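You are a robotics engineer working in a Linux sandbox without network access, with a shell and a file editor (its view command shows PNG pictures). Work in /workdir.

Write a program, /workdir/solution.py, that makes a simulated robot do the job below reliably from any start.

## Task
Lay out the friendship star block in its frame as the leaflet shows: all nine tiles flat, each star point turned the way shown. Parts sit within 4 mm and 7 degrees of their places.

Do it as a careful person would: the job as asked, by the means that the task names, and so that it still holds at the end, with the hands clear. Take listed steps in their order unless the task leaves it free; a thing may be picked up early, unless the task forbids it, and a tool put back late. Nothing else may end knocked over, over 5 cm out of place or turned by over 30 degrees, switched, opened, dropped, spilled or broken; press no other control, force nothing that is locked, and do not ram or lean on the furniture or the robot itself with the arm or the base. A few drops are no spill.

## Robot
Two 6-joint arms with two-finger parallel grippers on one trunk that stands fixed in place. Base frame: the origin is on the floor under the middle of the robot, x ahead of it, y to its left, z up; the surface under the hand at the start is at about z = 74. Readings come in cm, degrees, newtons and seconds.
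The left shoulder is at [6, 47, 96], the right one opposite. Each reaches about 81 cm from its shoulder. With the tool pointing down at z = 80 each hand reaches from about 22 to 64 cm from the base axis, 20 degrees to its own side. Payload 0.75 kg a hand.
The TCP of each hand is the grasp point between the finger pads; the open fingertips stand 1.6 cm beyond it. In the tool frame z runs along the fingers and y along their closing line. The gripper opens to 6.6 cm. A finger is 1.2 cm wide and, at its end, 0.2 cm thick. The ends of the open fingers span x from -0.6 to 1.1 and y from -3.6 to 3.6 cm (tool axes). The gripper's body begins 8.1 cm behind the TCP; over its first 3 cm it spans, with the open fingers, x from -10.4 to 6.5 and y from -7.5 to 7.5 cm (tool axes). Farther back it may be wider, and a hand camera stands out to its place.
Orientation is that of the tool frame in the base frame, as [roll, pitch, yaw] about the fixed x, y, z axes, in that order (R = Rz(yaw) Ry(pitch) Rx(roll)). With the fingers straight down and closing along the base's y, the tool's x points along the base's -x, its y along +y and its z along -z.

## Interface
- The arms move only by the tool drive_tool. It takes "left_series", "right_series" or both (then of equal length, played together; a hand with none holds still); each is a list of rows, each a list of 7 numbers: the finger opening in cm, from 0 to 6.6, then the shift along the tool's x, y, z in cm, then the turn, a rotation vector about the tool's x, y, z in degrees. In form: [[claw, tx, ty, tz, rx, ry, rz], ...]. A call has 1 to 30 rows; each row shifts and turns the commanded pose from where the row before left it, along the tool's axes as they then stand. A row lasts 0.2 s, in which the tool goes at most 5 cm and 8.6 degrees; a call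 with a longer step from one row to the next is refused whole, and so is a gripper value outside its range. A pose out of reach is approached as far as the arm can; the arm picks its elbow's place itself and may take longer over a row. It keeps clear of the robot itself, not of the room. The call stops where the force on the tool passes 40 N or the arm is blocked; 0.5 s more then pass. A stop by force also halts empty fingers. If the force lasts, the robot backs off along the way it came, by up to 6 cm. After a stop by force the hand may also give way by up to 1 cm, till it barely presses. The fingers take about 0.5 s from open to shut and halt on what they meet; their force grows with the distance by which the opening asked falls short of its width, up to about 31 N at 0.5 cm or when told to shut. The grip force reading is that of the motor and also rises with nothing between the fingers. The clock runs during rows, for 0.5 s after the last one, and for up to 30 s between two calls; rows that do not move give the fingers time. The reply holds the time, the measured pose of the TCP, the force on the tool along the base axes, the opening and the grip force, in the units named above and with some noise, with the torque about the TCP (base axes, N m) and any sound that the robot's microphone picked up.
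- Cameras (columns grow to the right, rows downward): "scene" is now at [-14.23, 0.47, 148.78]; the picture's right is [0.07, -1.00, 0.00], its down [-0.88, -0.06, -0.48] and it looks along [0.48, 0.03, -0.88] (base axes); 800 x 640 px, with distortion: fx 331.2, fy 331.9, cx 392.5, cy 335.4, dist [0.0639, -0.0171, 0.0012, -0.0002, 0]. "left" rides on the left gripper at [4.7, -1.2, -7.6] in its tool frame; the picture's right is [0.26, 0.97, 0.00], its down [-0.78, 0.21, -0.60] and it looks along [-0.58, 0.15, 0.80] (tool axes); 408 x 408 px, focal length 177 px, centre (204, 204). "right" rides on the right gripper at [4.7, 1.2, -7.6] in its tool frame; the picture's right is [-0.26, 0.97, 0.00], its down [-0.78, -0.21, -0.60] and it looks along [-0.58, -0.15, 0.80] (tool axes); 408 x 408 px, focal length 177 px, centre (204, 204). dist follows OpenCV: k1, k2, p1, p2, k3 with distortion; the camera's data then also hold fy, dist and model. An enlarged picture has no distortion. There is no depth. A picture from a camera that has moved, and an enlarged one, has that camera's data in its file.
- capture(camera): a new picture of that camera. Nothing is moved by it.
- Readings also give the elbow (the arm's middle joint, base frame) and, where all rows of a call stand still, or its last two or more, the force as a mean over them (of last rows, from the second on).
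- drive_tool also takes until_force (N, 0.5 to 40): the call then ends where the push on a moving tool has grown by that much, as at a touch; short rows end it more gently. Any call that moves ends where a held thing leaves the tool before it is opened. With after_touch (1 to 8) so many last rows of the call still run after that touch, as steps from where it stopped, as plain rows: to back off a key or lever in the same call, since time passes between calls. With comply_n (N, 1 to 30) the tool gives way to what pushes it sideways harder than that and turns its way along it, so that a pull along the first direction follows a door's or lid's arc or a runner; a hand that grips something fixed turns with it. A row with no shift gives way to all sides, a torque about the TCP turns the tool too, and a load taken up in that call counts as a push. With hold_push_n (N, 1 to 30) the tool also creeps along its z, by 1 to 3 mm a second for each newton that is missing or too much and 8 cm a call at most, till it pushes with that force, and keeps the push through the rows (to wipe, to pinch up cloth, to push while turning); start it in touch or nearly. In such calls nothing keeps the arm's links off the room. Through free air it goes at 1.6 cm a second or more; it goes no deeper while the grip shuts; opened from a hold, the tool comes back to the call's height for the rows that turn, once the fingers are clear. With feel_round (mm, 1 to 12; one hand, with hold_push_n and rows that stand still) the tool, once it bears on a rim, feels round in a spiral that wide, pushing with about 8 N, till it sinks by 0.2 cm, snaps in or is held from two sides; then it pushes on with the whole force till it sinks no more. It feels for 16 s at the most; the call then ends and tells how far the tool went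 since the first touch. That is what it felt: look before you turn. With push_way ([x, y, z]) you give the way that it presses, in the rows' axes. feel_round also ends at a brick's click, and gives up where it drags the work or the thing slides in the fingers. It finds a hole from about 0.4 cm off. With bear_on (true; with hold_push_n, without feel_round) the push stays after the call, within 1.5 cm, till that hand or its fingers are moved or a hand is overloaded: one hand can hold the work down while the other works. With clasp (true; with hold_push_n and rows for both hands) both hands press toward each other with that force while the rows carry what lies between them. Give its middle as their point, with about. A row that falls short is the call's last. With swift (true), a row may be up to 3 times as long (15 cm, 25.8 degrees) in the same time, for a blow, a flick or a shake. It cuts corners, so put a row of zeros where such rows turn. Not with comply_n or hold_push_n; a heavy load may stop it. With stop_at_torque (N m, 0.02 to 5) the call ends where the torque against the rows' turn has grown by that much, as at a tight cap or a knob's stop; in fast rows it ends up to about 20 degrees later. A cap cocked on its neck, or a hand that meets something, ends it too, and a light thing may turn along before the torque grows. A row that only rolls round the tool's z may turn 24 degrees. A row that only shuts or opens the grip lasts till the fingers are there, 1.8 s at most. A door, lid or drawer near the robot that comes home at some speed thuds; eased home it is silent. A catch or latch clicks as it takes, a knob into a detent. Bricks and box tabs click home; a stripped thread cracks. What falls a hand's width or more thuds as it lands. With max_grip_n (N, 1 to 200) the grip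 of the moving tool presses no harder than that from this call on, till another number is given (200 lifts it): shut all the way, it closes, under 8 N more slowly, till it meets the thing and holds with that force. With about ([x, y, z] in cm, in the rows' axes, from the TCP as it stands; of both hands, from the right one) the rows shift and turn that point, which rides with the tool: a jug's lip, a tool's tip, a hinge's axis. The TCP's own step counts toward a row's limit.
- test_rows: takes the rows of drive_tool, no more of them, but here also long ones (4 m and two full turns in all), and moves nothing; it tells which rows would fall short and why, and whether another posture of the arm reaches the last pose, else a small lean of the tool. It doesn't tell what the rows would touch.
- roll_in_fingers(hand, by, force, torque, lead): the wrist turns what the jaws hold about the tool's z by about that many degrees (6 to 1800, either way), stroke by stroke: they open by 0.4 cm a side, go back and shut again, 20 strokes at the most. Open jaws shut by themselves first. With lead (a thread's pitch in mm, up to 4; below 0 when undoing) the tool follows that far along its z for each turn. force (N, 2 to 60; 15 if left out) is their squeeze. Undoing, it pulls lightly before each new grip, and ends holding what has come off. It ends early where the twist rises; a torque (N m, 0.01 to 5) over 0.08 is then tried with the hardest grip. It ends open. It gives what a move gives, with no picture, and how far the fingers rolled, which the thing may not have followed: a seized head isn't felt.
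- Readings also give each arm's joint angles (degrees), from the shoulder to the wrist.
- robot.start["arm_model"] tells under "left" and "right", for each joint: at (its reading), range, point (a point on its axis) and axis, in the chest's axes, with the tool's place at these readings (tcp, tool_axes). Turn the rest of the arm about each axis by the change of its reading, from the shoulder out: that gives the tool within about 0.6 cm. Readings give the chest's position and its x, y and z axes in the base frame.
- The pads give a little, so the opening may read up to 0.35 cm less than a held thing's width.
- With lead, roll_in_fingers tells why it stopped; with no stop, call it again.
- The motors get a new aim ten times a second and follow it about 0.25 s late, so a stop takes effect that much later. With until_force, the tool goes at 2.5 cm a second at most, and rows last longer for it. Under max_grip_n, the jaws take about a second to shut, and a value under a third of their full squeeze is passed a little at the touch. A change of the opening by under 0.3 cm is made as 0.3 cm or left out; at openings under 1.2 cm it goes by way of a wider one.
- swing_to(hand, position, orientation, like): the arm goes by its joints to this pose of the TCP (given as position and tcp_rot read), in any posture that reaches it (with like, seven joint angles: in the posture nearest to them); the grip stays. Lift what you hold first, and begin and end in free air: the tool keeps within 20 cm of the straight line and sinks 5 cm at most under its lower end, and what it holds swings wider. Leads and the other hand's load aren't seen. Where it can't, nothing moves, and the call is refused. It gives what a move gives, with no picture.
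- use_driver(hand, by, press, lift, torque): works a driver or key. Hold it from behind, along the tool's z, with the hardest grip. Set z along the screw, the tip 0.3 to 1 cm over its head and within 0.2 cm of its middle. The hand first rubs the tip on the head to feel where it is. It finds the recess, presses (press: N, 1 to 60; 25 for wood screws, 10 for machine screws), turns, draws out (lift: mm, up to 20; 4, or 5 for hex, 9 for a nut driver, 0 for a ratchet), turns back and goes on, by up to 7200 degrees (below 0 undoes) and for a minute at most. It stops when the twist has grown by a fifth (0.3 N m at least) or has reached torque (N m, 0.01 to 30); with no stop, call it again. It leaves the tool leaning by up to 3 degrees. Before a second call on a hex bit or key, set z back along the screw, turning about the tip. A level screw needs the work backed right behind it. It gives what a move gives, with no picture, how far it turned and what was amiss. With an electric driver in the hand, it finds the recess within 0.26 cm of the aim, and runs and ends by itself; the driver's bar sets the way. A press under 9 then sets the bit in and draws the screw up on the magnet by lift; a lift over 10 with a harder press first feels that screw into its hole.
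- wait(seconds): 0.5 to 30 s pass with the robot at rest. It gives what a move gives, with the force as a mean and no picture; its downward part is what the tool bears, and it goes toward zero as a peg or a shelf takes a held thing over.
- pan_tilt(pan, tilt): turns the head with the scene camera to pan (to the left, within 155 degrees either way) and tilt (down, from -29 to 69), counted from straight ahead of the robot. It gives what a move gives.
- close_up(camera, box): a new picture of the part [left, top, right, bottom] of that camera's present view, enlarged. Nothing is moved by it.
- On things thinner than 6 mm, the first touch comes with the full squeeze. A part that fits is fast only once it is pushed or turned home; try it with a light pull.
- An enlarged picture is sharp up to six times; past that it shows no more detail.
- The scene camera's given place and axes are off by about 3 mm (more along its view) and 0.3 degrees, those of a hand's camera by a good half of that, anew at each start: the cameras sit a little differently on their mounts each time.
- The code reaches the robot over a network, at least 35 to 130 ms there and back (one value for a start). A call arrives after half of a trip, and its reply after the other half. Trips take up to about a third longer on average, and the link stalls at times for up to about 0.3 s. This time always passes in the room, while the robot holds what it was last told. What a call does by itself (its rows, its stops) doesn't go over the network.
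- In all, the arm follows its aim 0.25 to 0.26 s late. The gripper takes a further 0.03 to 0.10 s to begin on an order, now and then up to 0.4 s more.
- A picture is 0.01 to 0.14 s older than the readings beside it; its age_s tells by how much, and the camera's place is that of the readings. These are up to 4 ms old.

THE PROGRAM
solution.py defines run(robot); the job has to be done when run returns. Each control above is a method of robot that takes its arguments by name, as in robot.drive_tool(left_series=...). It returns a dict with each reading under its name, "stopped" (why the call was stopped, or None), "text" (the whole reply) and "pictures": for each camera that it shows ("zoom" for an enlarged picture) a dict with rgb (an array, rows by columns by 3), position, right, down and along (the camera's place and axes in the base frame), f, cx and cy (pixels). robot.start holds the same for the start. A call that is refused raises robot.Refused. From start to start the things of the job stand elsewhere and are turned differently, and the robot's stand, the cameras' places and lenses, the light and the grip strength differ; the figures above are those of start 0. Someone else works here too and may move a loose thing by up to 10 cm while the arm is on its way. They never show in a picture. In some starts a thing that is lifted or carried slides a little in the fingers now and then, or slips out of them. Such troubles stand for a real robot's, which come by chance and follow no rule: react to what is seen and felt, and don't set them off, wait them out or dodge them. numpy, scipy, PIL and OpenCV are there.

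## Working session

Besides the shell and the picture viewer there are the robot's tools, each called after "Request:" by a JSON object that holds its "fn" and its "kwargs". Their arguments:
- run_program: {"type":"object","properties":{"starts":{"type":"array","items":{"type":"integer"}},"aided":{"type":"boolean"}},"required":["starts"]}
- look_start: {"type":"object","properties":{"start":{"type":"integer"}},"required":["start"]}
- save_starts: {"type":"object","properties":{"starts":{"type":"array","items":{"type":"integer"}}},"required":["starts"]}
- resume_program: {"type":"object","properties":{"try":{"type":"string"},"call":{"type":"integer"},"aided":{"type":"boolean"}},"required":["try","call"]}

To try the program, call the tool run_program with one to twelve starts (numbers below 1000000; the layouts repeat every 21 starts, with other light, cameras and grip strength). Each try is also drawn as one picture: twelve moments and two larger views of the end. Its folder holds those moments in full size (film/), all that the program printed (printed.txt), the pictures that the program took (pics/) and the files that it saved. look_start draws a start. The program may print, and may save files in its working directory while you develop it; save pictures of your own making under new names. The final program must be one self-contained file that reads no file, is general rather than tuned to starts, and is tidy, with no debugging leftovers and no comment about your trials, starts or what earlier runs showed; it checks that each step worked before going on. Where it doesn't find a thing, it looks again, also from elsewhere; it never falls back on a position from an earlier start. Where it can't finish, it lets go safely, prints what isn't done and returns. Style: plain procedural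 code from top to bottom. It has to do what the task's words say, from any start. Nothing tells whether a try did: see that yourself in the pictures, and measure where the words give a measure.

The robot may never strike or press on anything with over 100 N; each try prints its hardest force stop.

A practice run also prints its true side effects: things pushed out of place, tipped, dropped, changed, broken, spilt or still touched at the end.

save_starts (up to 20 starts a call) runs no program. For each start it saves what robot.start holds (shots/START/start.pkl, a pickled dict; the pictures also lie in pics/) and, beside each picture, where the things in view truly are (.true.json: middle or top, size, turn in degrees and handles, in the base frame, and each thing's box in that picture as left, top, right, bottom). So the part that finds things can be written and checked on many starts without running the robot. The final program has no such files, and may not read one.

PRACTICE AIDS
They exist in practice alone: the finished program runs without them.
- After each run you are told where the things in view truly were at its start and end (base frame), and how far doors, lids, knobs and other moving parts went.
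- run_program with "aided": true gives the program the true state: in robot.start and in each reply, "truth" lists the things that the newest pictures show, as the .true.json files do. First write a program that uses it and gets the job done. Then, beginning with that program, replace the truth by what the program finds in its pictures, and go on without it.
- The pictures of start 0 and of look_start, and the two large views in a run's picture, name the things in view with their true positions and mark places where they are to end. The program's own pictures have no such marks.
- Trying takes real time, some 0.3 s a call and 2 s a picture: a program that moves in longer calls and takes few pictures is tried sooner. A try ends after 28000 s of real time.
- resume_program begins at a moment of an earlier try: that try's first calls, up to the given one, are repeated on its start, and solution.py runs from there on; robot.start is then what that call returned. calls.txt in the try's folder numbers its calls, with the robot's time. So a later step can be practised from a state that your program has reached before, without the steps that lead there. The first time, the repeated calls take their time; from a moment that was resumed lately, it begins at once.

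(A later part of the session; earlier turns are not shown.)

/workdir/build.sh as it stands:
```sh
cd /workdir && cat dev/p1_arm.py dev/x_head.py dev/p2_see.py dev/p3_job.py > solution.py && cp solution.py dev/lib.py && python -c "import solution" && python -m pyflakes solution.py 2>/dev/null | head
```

Request:
{"fn": "run_program", "kwargs": {"starts": [20,1000,1001,1002,1003,1004,1005,1006,1007,1008,1009,1010]}}

```text
start 20: the program ran to its end; ended at 583 s after 393 calls; force stops 0; side effects: none; picture: runs/022_start20/film.png
truly, at the start (base frame, cm): block frame middle [56.2, -1.5, 74.8], turned 108.0 degrees; corner tile middle [40.2, 18.9, 74.8], turned -33.0 degrees; star point tile middle [39.5, -19.9, 74.8], turned 55.0 degrees; corner tile middle [50.7, -22.7, 74.8], turned -29.0 degrees; star point tile middle [38.5, 32.0, 74.8], turned 109.0 degrees; centre tile middle [32.8, -8.1, 74.8], turned -14.0 degrees; star point tile middle [55.1, -32.1, 74.8], turned 61.0 degrees; corner tile middle [60.8, -22.9, 74.8], turned -140.0 degrees; star point tile middle [52.2, 24.2, 74.8], turned 68.0 degrees; corner tile middle [63.6, 19.9, 74.8], turned 98.0 degrees
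truly, at the end (base frame, cm): block frame middle [55.6, 0.5, 74.8], turned 110.0 degrees; corner tile middle [52.5, -6.1, 75.6], turned -70.0 degrees; star point tile middle [57.3, -4.4, 75.6], turned -160.0 degrees; corner tile middle [58.6, 7.0, 75.6], turned -70.0 degrees; star point tile middle [50.8, -1.3, 75.6], turned 110.0 degrees; centre tile middle [55.6, 0.4, 75.6], turned -70.0 degrees; star point tile middle [60.3, 2.1, 75.6], turned -70.0 degrees; corner tile middle [62.1, -2.7, 75.6], turned -160.0 degrees; star point tile middle [53.8, 5.2, 75.6], turned 20.0 degrees; corner tile middle [49.0, 3.5, 75.6], turned 20.0 degrees
The block is laid: all nine tiles lie flat in the frame as the leaflet shows.

start 1000: the program ran to its end; ended at 589 s after 403 calls; force stops 0; side effects: none; picture: runs/022_start1000/film.png
truly, at the start (base frame, cm): block frame middle [57.4, -0.8, 74.8], turned -88.0 degrees; corner tile middle [32.1, 29.8, 74.8], turned -110.0 degrees; star point tile middle [42.7, -25.1, 74.8], turned 100.0 degrees; corner tile middle [54.1, -26.5, 74.8], turned -114.0 degrees; star point tile middle [29.8, -5.4, 74.8], turned 141.0 degrees; centre tile middle [60.2, 22.9, 74.8], turned 11.0 degrees; star point tile middle [65.7, -19.6, 74.8], turned 0.0 degrees; corner tile middle [48.1, -40.8, 74.8], turned -178.0 degrees; star point tile middle [37.4, 11.2, 74.8], turned -71.0 degrees; corner tile middle [62.7, 31.9, 74.8], turned 57.0 degrees
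truly, at the end (base frame, cm): block frame middle [57.0, 0.2, 74.8], turned -87.0 degrees; corner tile middle [52.1, -5.3, 75.6], turned -177.0 degrees; star point tile middle [56.6, 5.1, 75.6], turned 3.0 degrees; corner tile middle [62.3, -4.7, 75.6], turned -177.0 degrees; star point tile middle [57.2, -5.0, 75.6], turned -177.0 degrees; centre tile middle [57.0, 0.0, 75.6], turned -87.0 degrees; star point tile middle [62.0, 0.3, 75.6], turned -87.0 degrees; corner tile middle [61.7, 5.4, 75.6], turned -177.0 degrees; star point tile middle [51.9, -0.2, 75.6], turned 93.0 degrees; corner tile middle [51.5, 4.8, 75.6], turned -87.0 degrees
The block is laid: all nine tiles lie flat in the frame as the leaflet shows.

start 1001: the program ran to its end; ended at 576 s after 386 calls; force stops 0; side effects: none; picture: runs/022_start1001/film.png
truly, at the start (base frame, cm): block frame middle [53.6, -8.7, 74.8], turned 1.0 degrees; corner tile middle [37.9, 12.7, 74.8], turned 8.0 degrees; star point tile middle [32.6, -15.4, 74.8], turned 20.0 degrees; corner tile middle [29.1, -32.0, 74.8], turned -104.0 degrees; star point tile middle [39.1, 29.6, 74.8], turned 11.0 degrees; centre tile middle [47.8, 30.9, 74.8], turned 61.0 degrees; star point tile middle [57.7, -24.9, 74.8], turned -135.0 degrees; corner tile middle [45.8, -37.8, 74.8], turned 115.0 degrees; star point tile middle [61.0, 8.7, 74.8], turned 57.0 degrees; corner tile middle [63.3, 24.3, 74.8], turned -111.0 degrees
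truly, at the end (base frame, cm): block frame middle [53.2, -8.2, 74.8], turned 2.0 degrees; corner tile middle [48.2, -13.6, 75.6], turned -88.0 degrees; star point tile middle [53.3, -13.4, 75.6], turned -178.0 degrees; corner tile middle [58.0, -3.1, 75.6], turned -177.0 degrees; star point tile middle [48.1, -8.5, 75.6], turned 92.0 degrees; centre tile middle [53.2, -8.4, 75.6], turned 2.0 degrees; star point tile middle [58.2, -8.2, 75.6], turned -88.0 degrees; corner tile middle [58.3, -13.3, 75.6], turned 92.0 degrees; star point tile middle [52.9, -3.3, 75.6], turned 2.0 degrees; corner tile middle [47.8, -3.4, 75.6], turned -178.0 degrees
Trouble: a move was stopped: stopped in row 26 (right hand): the held thing left the tool; the commanded pose is now the measured one
Trouble: a move was stopped: stopped in row 9 (right hand): the held thing left the tool; the commanded pose is now the measured one
The block is laid: all nine tiles lie flat in the frame as the leaflet shows.

start 1002: the program ran to its end; ended at 612 s after 405 calls; force stops 0; side effects: none; picture: runs/022_start1002/film.png
truly, at the start (base frame, cm): block frame middle [60.7, -4.6, 74.8], turned 91.0 degrees; corner tile middle [67.5, 12.3, 74.8], turned 103.0 degrees; star point tile middle [44.5, -18.5, 74.8], turned -1.0 degrees; corner tile middle [50.9, -33.1, 74.8], turned 61.0 degrees; star point tile middle [51.2, 24.1, 74.8], turned -43.0 degrees; centre tile middle [35.3, -6.1, 74.8], turned 74.0 degrees; star point tile middle [29.5, -34.7, 74.8], turned 78.0 degrees; corner tile middle [61.0, -26.7, 74.8], turned -20.0 degrees; star point tile middle [44.0, 34.5, 74.8], turned 76.0 degrees; corner tile middle [64.5, 25.3, 74.8], turned 120.0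 degrees
truly, at the end (base frame, cm): block frame middle [54.9, -5.2, 74.8], turned 92.0 degrees; corner tile middle [49.8, -10.6, 75.6], turned 2.0 degrees; star point tile middle [59.9, -5.2, 75.6], turned -88.0 degrees; corner tile middle [59.7, -0.1, 75.6], turned 2.0 degrees; star point tile middle [54.6, -0.2, 75.6], turned 2.0 degrees; centre tile middle [54.8, -5.3, 75.6], turned 2.0 degrees; star point tile middle [54.9, -10.4, 75.6], turned -178.0 degrees; corner tile middle [60.0, -10.3, 75.6], turned 2.0 degrees; star point tile middle [49.7, -5.5, 75.6], turned 92.0 degrees; corner tile middle [49.5, -0.4, 75.6], turned 2.0 degrees
Trouble: the hand does not come down where it should
Trouble: the frame lies farther off than it seemed
The block is laid: all nine tiles lie flat in the frame as the leaflet shows.

start 1003: the program ran to its end; ended at 552 s after 363 calls; force stops 0; side effects: none; picture: runs/022_start1003/film.png
truly, at the start (base frame, cm): block frame middle [50.7, -4.5, 74.8], turned -13.0 degrees; corner tile middle [59.7, 25.8, 74.8], turned 168.0 degrees; star point tile middle [36.7, -27.7, 74.8], turned -157.0 degrees; corner tile middle [52.9, -26.8, 74.8], turned -90.0 degrees; star point tile middle [40.9, 14.6, 74.8], turned -159.0 degrees; centre tile middle [49.9, 20.1, 74.8], turned -43.0 degrees; star point tile middle [62.4, -24.9, 74.8], turned 87.0 degrees; corner tile middle [45.6, -36.8, 74.8], turned -40.0 degrees; star point tile middle [51.1, 33.7, 74.8], turned -78.0 degrees; corner tile middle [71.1, 24.6, 74.8], turned -71.0 degrees
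truly, at the end (base frame, cm): block frame middle [50.6, -4.0, 74.8], turned -11.0 degrees; corner tile middle [44.6, -8.2, 75.6], turned 79.0 degrees; star point tile middle [49.6, -9.1, 75.6], turned 169.0 degrees; corner tile middle [54.6, -10.1, 75.6], turned -101.0 degrees; star point tile middle [51.4, 0.9, 75.6], turned -11.0 degrees; centre tile middle [50.6, -4.2, 75.6], turned 169.0 degrees; star point tile middle [55.5, -5.1, 75.6], turned -101.0 degrees; corner tile middle [56.4, -0.1, 75.6], turned -101.0 degrees; star point tile middle [45.6, -3.2, 75.6], turned 79.0 degrees; corner tile middle [46.4, 1.8, 75.6], turned 169.0 degrees
The block is laid: all nine tiles lie flat in the frame as the leaflet shows.

start 1004: the program ran to its end; ended at 527 s after 378 calls; force stops 0; side effects: none; picture: runs/022_start1004/film.png
truly, at the start (base frame, cm): block frame middle [57.9, -14.8, 74.8], turned 88.0 degrees; corner tile middle [33.2, 11.2, 74.8], turned 123.0 degrees; star point tile middle [33.2, -29.2, 74.8], turned 33.0 degrees; corner tile middle [56.6, -39.6, 74.8], turned 40.0 degrees; star point tile middle [40.1, -8.9, 74.8], turned -104.0 degrees; centre tile middle [46.9, 26.7, 74.8], turned -16.0 degrees; star point tile middle [43.6, -35.0, 74.8], turned 119.0 degrees; corner tile middle [47.7, -48.3, 74.8], turned 141.0 degrees; star point tile middle [56.0, 15.1, 74.8], turned 59.0 degrees; corner tile middle [67.3, 10.5, 74.8], turned 14.0 degrees
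truly, at the end (base frame, cm): block frame middle [57.8, -14.7, 74.8], turned 89.0 degrees; corner tile middle [52.6, -19.7, 75.6], turned 89.0 degrees; star point tile middle [57.8, -9.6, 75.6], turned 0.0 degrees; corner tile middle [62.7, -20.0, 75.6], turned -1.0 degrees; star point tile middle [62.8, -14.9, 75.6], turned -91.0 degrees; centre tile middle [57.8, -14.8, 75.6], turned -91.0 degrees; star point tile middle [57.6, -19.9, 75.6], turned 179.0 degrees; corner tile middle [62.9, -9.7, 75.6], turned -180.0 degrees; star point tile middle [52.7, -14.7, 75.6], turned 89.0 degrees; corner tile middle [52.7, -9.6, 75.6], turned -90.0 degrees
Trouble: a move was stopped: stopped in row 5 (right hand): the held thing left the tool; the commanded pose is now the measured one
The block is laid: all nine tiles lie flat in the frame as the leaflet shows.

start 1005: the program ran to its end; ended at 565 s after 375 calls; force stops 0; side effects: none; picture: runs/022_start1005/film.png
truly, at the start (base frame, cm): block frame middle [57.4, -8.2, 74.8], turned -94.0 degrees; corner tile middle [52.8, 13.5, 74.8], turned 135.0 degrees; star point tile middle [46.3, -36.8, 74.8], turned -121.0 degrees; corner tile middle [58.5, -38.9, 74.8], turned -162.0 degrees; star point tile middle [44.0, 16.9, 74.8], turned 41.0 degrees; centre tile middle [39.0, 1.9, 74.8], turned -39.0 degrees; star point tile middle [64.6, -26.6, 74.8], turned -177.0 degrees; corner tile middle [34.3, -12.2, 74.8], turned -12.0 degrees; star point tile middle [46.0, 29.7, 74.8], turned -30.0 degrees; corner tile middle [61.5, 12.5, 74.8], turned -27.0 degrees
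truly, at the end (base frame, cm): block frame middle [56.6, -8.3, 74.8], turned -95.0 degrees; corner tile middle [51.1, -13.1, 75.6], turned 85.0 degrees; star point tile middle [56.1, -13.5, 75.6], turned 175.0 degrees; corner tile middle [61.2, -14.0, 75.6], turned 175.0 degrees; star point tile middle [56.9, -3.4, 75.6], turned -5.0 degrees; centre tile middle [56.6, -8.5, 75.6], turned -95.0 degrees; star point tile middle [61.6, -8.9, 75.6], turned -95.0 degrees; corner tile middle [62.0, -3.8, 75.6], turned -95.0 degrees; star point tile middle [51.5, -8.0, 75.6], turned 85.0 degrees; corner tile middle [51.8, -2.9, 75.6], turned -95.0 degrees
Trouble: the corner is not where it was seen
The block is laid: all nine tiles lie flat in the frame as the leaflet shows.

start 1006: the program ran to its end; ended at 573 s after 380 calls; force stops 0; side effects: none; picture: runs/022_start1006/film.png
truly, at the start (base frame, cm): block frame middle [50.3, -13.2, 74.8], turned -91.0 degrees; corner tile middle [33.6, 2.6, 74.8], turned -1.0 degrees; star point tile middle [48.6, -30.5, 74.8], turned 31.0 degrees; corner tile middle [66.9, -44.6, 74.8], turned 80.0 degrees; star point tile middle [44.4, 6.7, 74.8], turned -121.0 degrees; centre tile middle [66.8, 15.9, 74.8], turned -39.0 degrees; star point tile middle [58.8, -34.4, 74.8], turned 62.0 degrees; corner tile middle [45.1, -51.0, 74.8], turned 84.0 degrees; star point tile middle [55.5, 24.4, 74.8], turned 20.0 degrees; corner tile middle [64.2, 7.3, 74.8], turned -121.0 degrees
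truly, at the end (base frame, cm): block frame middle [49.8, -12.7, 74.8], turned -91.0 degrees; corner tile middle [54.8, -18.0, 75.6], turned -91.0 degrees; star point tile middle [49.7, -17.9, 75.6], turned 179.0 degrees; corner tile middle [55.0, -7.7, 75.6], turned 90.0 degrees; star point tile middle [49.9, -7.6, 75.6], turned 0.0 degrees; centre tile middle [49.9, -12.8, 75.6], turned 179.0 degrees; star point tile middle [55.0, -12.9, 75.6], turned -91.0 degrees; corner tile middle [44.7, -17.8, 75.6], turned 89.0 degrees; star point tile middle [44.8, -12.7, 75.6], turned 89.0 degrees; corner tile middle [44.7, -7.6, 75.6], turned 89.0 degrees
Trouble: the fingers missed the corner
The block is laid: all nine tiles lie flat in the frame as the leaflet shows.

start 1007: the program ran to its end; ended at 595 s after 424 calls; force stops 0; side effects: none; picture: runs/022_start1007/film.png
truly, at the start (base frame, cm): block frame middle [56.2, -1.5, 74.8], turned 108.0 degrees; corner tile middle [40.2, 18.9, 74.8], turned -33.0 degrees; star point tile middle [39.5, -19.9, 74.8], turned 55.0 degrees; corner tile middle [50.7, -22.7, 74.8], turned -29.0 degrees; star point tile middle [38.5, 32.0, 74.8], turned 109.0 degrees; centre tile middle [32.8, -8.1, 74.8], turned -14.0 degrees; star point tile middle [55.1, -32.1, 74.8], turned 61.0 degrees; corner tile middle [60.8, -22.9, 74.8], turned -140.0 degrees; star point tile middle [52.2, 24.2, 74.8], turned 68.0 degrees; corner tile middle [63.6, 19.9, 74.8], turned 98.0 degrees
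truly, at the end (base frame, cm): block frame middle [56.3, 0.9, 74.8], turned 111.0 degrees; corner tile middle [53.3, -5.9, 75.6], turned -69.0 degrees; star point tile middle [58.1, -4.1, 75.6], turned -159.0 degrees; corner tile middle [59.2, 7.4, 75.6], turned -69.0 degrees; star point tile middle [51.5, -1.1, 75.6], turned 111.0 degrees; centre tile middle [56.3, 0.7, 75.6], turned -69.0 degrees; star point tile middle [61.0, 2.5, 75.6], turned -69.0 degrees; corner tile middle [62.8, -2.3, 75.6], turned -159.0 degrees; star point tile middle [54.5, 5.5, 75.6], turned 21.0 degrees; corner tile middle [49.7, 3.7, 75.6], turned 21.0 degrees
Trouble: the centre is not where it was seen
Trouble: the point is not where it was seen
The block is laid: all nine tiles lie flat in the frame as the leaflet shows.

start 1008: the program ran to its end; ended at 572 s after 403 calls; force stops 0; side effects: none; picture: runs/022_start1008/film.png
truly, at the start (base frame, cm): block frame middle [56.2, -2.5, 74.8], turned -88.0 degrees; corner tile middle [58.8, 20.0, 74.8], turned 31.0 degrees; star point tile middle [32.1, -33.2, 74.8], turned -131.0 degrees; corner tile middle [54.4, -22.3, 74.8], turned 53.0 degrees; star point tile middle [33.3, 0.5, 74.8], turned -167.0 degrees; centre tile middle [67.3, 28.6, 74.8], turned -65.0 degrees; star point tile middle [46.4, -31.8, 74.8], turned 19.0 degrees; corner tile middle [38.0, -14.7, 74.8], turned -99.0 degrees; star point tile middle [47.0, 24.7, 74.8], turned -121.0 degrees; corner tile middle [35.2, 32.2, 74.8], turned 87.0 degrees
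truly, at the end (base frame, cm): block frame middle [55.6, -1.6, 74.8], turned -88.0 degrees; corner tile middle [50.6, -6.9, 75.6], turned -88.0 degrees; star point tile middle [55.3, 3.4, 75.6], turned 2.0 degrees; corner tile middle [60.8, -6.7, 75.6], turned 2.0 degrees; star point tile middle [60.7, -1.6, 75.6], turned -88.0 degrees; centre tile middle [55.6, -1.7, 75.6], turned -178.0 degrees; star point tile middle [55.7, -6.8, 75.6], turned -178.0 degrees; corner tile middle [60.4, 3.5, 75.6], turned -178.0 degrees; star point tile middle [50.5, -1.9, 75.6], turned 92.0 degrees; corner tile middle [50.2, 3.2, 75.6], turned 2.0 degrees
Trouble: the fingers missed the centre
The block is laid: all nine tiles lie flat in the frame as the leaflet shows.

start 1009: the program ran to its end; ended at 539 s after 366 calls; force stops 0; side effects: none; picture: runs/022_start1009/film.png
truly, at the start (base frame, cm): block frame middle [45.8, -5.2, 74.8], turned 78.0 degrees; corner tile middle [65.2, 10.9, 74.8], turned -113.0 degrees; star point tile middle [46.1, -28.6, 74.8], turned 47.0 degrees; corner tile middle [41.3, -37.5, 74.8], turned 74.0 degrees; star point tile middle [70.5, 23.9, 74.8], turned -18.0 degrees; centre tile middle [62.6, -14.3, 74.8], turned 88.0 degrees; star point tile middle [58.0, -29.3, 74.8], turned -106.0 degrees; corner tile middle [60.3, -37.0, 74.8], turned -99.0 degrees; star point tile middle [61.3, 23.1, 74.8], turned 89.0 degrees; corner tile middle [39.3, 28.0, 74.8], turned 97.0 degrees
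truly, at the end (base frame, cm): block frame middle [43.1, -4.7, 74.8], turned 77.0 degrees; corner tile middle [37.1, -8.7, 75.6], turned 167.0 degrees; star point tile middle [42.1, -9.8, 75.6], turned 167.0 degrees; corner tile middle [49.3, -1.1, 75.6], turned 77.0 degrees; star point tile middle [38.3, -3.7, 75.6], turned 77.0 degrees; centre tile middle [43.2, -4.9, 75.6], turned 77.0 degrees; star point tile middle [48.2, -6.0, 75.6], turned -103.0 degrees; corner tile middle [47.0, -11.0, 75.6], turned -103.0 degrees; star point tile middle [44.3, 0.1, 75.6], turned -13.0 degrees; corner tile middle [39.3, 1.3, 75.6], turned -13.0 degrees
The block is laid: all nine tiles lie flat in the frame as the leaflet shows.

start 1010: the program ran to its end; ended at 527 s after 357 calls; force stops 0; side effects: none; picture: runs/022_start1010/film.png
truly, at the start (base frame, cm): block frame middle [46.9, -9.8, 74.8], turned 95.0 degrees; corner tile middle [53.9, 31.2, 74.8], turned 13.0 degrees; star point tile middle [64.1, -11.1, 74.8], turned 154.0 degrees; corner tile middle [60.7, -30.6, 74.8], turned -145.0 degrees; star point tile middle [64.0, 16.4, 74.8], turned 47.0 degrees; centre tile middle [54.8, 7.7, 74.8], turned -82.0 degrees; star point tile middle [48.1, -29.1, 74.8], turned 93.0 degrees; corner tile middle [44.8, -41.6, 74.8], turned 26.0 degrees; star point tile middle [34.9, 18.3, 74.8], turned 14.0 degrees; corner tile middle [44.0, 32.3, 74.8], turned -70.0 degrees
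truly, at the end (base frame, cm): block frame middle [46.7, -9.5, 74.8], turned 94.0 degrees; corner tile middle [41.3, -5.0, 75.6], turned -85.0 degrees; star point tile middle [51.9, -9.3, 75.6], turned -86.0 degrees; corner tile middle [52.2, -14.4, 75.6], turned -176.0 degrees; star point tile middle [41.7, -10.1, 75.6], turned 94.0 degrees; centre tile middle [46.8, -9.7, 75.6], turned -176.0 degrees; star point tile middle [47.2, -14.7, 75.6], turned -176.0 degrees; corner tile middle [51.5, -4.2, 75.6], turned 5.0 degrees; star point tile middle [46.4, -4.6, 75.6], turned 5.0 degrees; corner tile middle [42.1, -15.1, 75.6], turned -176.0 degrees
The block is laid: all nine tiles lie flat in the frame as the leaflet shows.
```

View /workdir/runs/022_start1002/film.png

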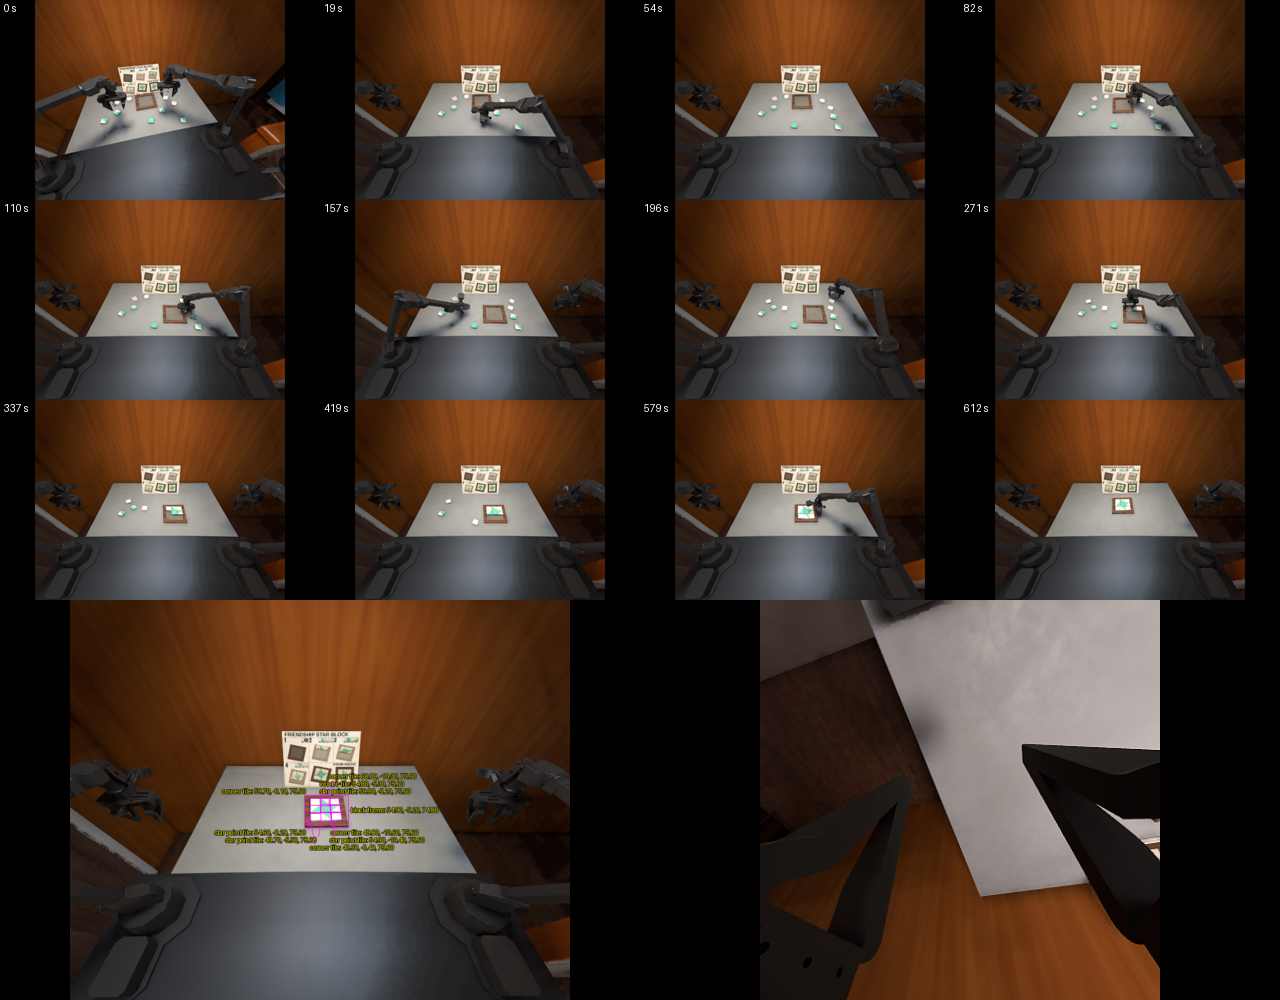

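```bash
cd /workdir && head -90 runs/022_start1002/calls.txt | cut -c1-60 | paste - - - ; ls runs/022_start1002/pics/*.png | head -40 | xargs -n1 basename | tr '\n' ' '
```

```text
1 2.2 s swing_to	2 4.2 s swing_to	3 5.5 s pan_tilt
4 5.6 s capture	5 5.8 s close_up	6 6.0 s close_up
7 6.8 s close_up	8 12.5 s drive_tool	9 12.7 s capture
10 13.5 s drive_tool	11 13.7 s capture	12 14.8 s drive_tool
13 15.8 s drive_tool	14 17.1 s drive_tool	15 18.5 s drive_tool
16 19.8 s drive_tool	17 21.4 s drive_tool	18 23.3 s drive_tool
19 24.7 s drive_tool	20 26.4 s drive_tool	21 30.2 s drive_tool
22 31.1 s swing_to	23 31.2 s close_up	24 31.9 s close_up
25 37.2 s drive_tool	26 37.3 s capture	27 38.4 s drive_tool
28 39.4 s drive_tool	29 40.7 s drive_tool	30 42.1 s drive_tool
31 43.3 s drive_tool	32 45.4 s drive_tool	33 47.3 s drive_tool
34 48.5 s drive_tool	35 50.1 s drive_tool	36 52.6 s drive_tool
37 53.5 s swing_to	38 53.6 s close_up	39 54.3 s close_up
40 60.3 s drive_tool	41 60.4 s capture	42 61.4 s drive_tool
43 61.5 s capture	44 62.5 s drive_tool	45 62.6 s capture
46 63.8 s drive_tool	47 64.8 s drive_tool	48 65.8 s drive_tool
49 66.8 s drive_tool	50 67.8 s drive_tool	51 69.1 s drive_tool
52 70.5 s drive_tool	53 74.0 s drive_tool	54 74.9 s swing_to
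55 75.0 s close_up	56 75.7 s close_up	57 81.5 s drive_tool
58 81.7 s capture	59 83.0 s drive_tool	60 84.2 s drive_tool
61 87.7 s drive_tool	62 88.5 s swing_to	63 88.7 s close_up
64 89.4 s close_up	65 95.4 s drive_tool	66 95.5 s capture
67 96.7 s drive_tool	68 96.8 s capture	69 98.0 s drive_tool
70 99.1 s drive_tool	71 100.0 s drive_tool	72 100.9 s drive_tool
73 101.7 s drive_tool	74 102.6 s drive_tool	75 104.2 s drive_tool
76 109.7 s drive_tool	77 111.1 s drive_tool	78 112.6 s drive_tool
79 115.4 s drive_tool	80 116.3 s swing_to	81 116.5 s close_up
82 117.2 s close_up	83 122.5 s drive_tool	84 122.6 s capture
85 123.7 s drive_tool	86 124.8 s drive_tool	87 125.8 s drive_tool
88 126.8 s drive_tool	89 128.1 s drive_tool	90 129.5 s drive_tool
000_left.png 000_right.png 000_scene.png 005_scene.png 006_zoom.png 007_zoom.png 008_zoom.png 011_right.png 013_right.png 028_zoom.png 029_zoom.png 032_right.png 046_zoom.png 048_zoom.png 051_right.png 053_right.png 055_right.png 067_zoom.png 068_zoom.png 071_right.png 077_zoom.png 078_zoom.png 081_right.png 083_right.png 099_zoom.png 100_zoom.png 103_right.png 119_zoom.png 120_zoom.png 123_left.png 138_zoom.png 139_zoom.png 141_left.png 155_zoom.png 156_zoom.png 158_right.png 166_right.png 172_right.png 177_zoom.png 178_zoom.png 
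```

```bash
cd /workdir && python - <<'E'
import cv2, numpy as np
d='runs/022_start1002/pics/'
r1=np.hstack([cv2.resize(cv2.imread(d+n+'_zoom.png')[100:450,150:650],(544,381)) for n in('046','067','077')])
r2=np.hstack([cv2.imread(d+n+'_right.png') for n in('051','053','055','071')])
cv2.imwrite('v.png',np.vstack([r1,r2]))
E
```

```text
(no output)
```

View /workdir/v.png

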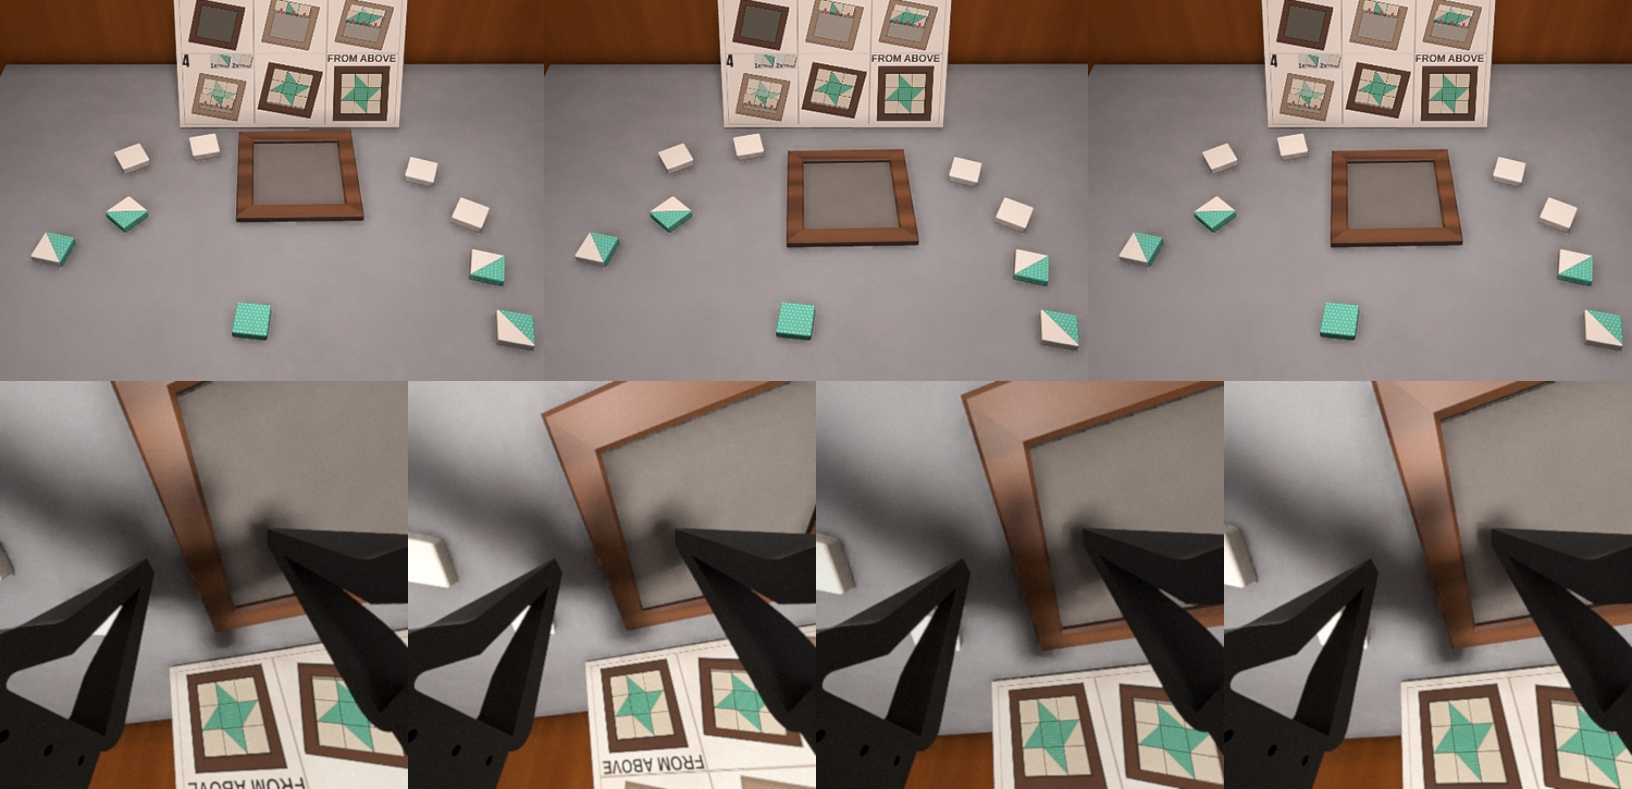

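```bash
cd /workdir && ls runs/022_start1007/pics/*.png | xargs -n1 basename | sed 's/.png//' | tr '\n' ' '
```

```text
000_left 000_right 000_scene 005_scene 006_zoom 007_zoom 008_zoom 011_right 013_right 015_right 017_right 021_zoom 022_zoom 025_right 027_right 029_right 031_right 046_zoom 047_zoom 050_right 052_right 054_right 056_right 060_zoom 061_zoom 064_right 066_right 068_right 070_right 085_zoom 086_zoom 089_right 091_right 104_zoom 105_zoom 108_right 124_zoom 125_zoom 128_left 141_zoom 142_zoom 145_right 155_right 157_right 160_right 165_right 172_right 178_zoom 179_zoom 181_right 193_right 195_right 197_right 202_right 208_zoom 209_zoom 211_right 219_right 225_right 230_zoom 231_zoom 233_right 241_right 247_right 252_zoom 253_zoom 255_right 265_right 270_right 276_zoom 277_zoom 279_left 292_zoom 293_zoom 296_right 303_right 308_right 314_zoom 315_zoom 317_left 331_zoom 332_zoom 334_right 342_right 349_right 354_zoom 355_zoom 357_left 370_zoom 371_zoom 373_right 381_right 386_right 391_zoom 392_zoom 394_left 407_zoom 408_zoom 410_right 419_right 424_right 429_zoom 430_zoom 433_right 440_zoom 441_zoom 443_right 445_right 447_right 456_zoom 457_zoom 459_right 461_right 463_right 471_zoom 472_zoom 
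```

```bash
cd /workdir && python - <<'E'
import cv2, numpy as np
d='runs/022_start1007/pics/'
rows=[np.hstack([cv2.imread(d+n+'_right.png') for n in ns]) for ns in (('011','013','015','017'),('025','027','029','031'),('050','052','054','056'))]
cv2.imwrite('v.png',np.vstack(rows))
E
```

```text
(no output)
```

View /workdir/v.png

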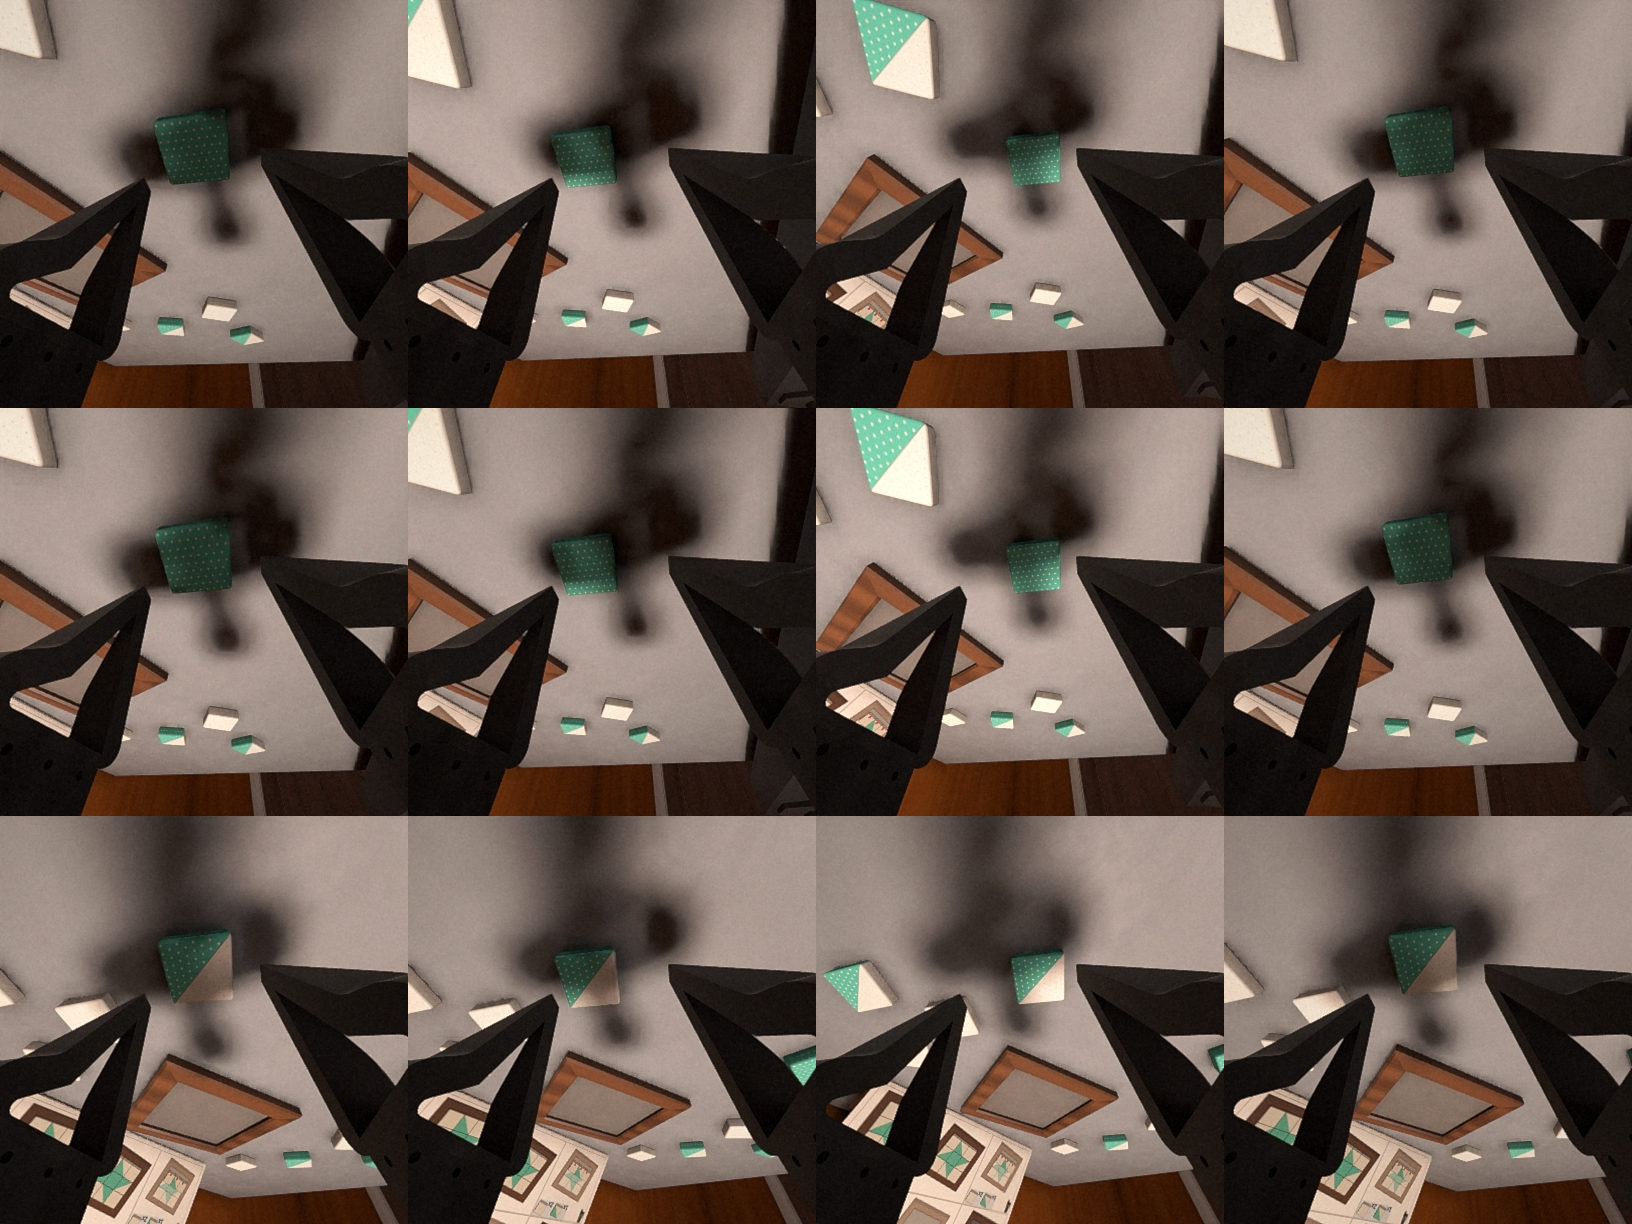

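```bash
cd /workdir && cp solution.py dev/final_v1.py && sh build.sh; grep -n "^RIDES\|^DROPS" solution.py
```

```text
275:DROPS = False  # DEV
295:RIDES = False  # DEV
```

Request:
{"fn": "run_program", "kwargs": {"starts": [1007], "aided": true}}

```text
start 1007: the program ran to its end; ended at 463 s after 315 calls; force stops 0; side effects: none; picture: runs/023_start1007/film.png
truly, at the start (base frame, cm): block frame middle [56.2, -1.5, 74.8], turned 108.0 degrees; corner tile middle [40.2, 18.9, 74.8], turned -33.0 degrees; star point tile middle [39.5, -19.9, 74.8], turned 55.0 degrees; corner tile middle [50.7, -22.7, 74.8], turned -29.0 degrees; star point tile middle [38.5, 32.0, 74.8], turned 109.0 degrees; centre tile middle [32.8, -8.1, 74.8], turned -14.0 degrees; star point tile middle [55.1, -32.1, 74.8], turned 61.0 degrees; corner tile middle [60.8, -22.9, 74.8], turned -140.0 degrees; star point tile middle [52.2, 24.2, 74.8], turned 68.0 degrees; corner tile middle [63.6, 19.9, 74.8], turned 98.0 degrees
truly, at the end (base frame, cm): block frame middle [42.6, 12.7, 74.8], turned 104.0 degrees; corner tile middle [28.7, 27.6, 74.8], turned -34.0 degrees; star point tile middle [41.2, -28.4, 74.8], turned 45.0 degrees; corner tile middle [50.7, -22.7, 74.8], turned -29.0 degrees; star point tile middle [38.5, 32.0, 74.8], turned 109.0 degrees; centre tile middle [26.8, 5.5, 74.8], turned -1.0 degrees; star point tile middle [55.1, -32.1, 74.8], turned 61.0 degrees; corner tile middle [62.6, -24.1, 76.5], turned -141.0 degrees; star point tile middle [57.7, 29.1, 74.8], turned 76.0 degrees; corner tile middle [63.6, 19.9, 74.8], turned 98.0 degrees
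Trouble: the centre is not where it was seen
Trouble: the hand does not come down where it should
Trouble: the point is not where it was seen
Trouble: the frame lies farther off than it seemed
Trouble: the corner is not where it was seen
Trouble: the hand does not come down where it should
Trouble: the hand does not come down where it should
Trouble: the hand does not come down where it should
Trouble: the hand does not come down where it should
Trouble: the frame and nine tiles are not all seen
Trouble: the frame and nine tiles are not all seen
Trouble: the frame and nine tiles are not all seen
Trouble: the frame and nine tiles are not all seen
Not done: 9 of the nine tiles are not in their places.
END laid 0
```

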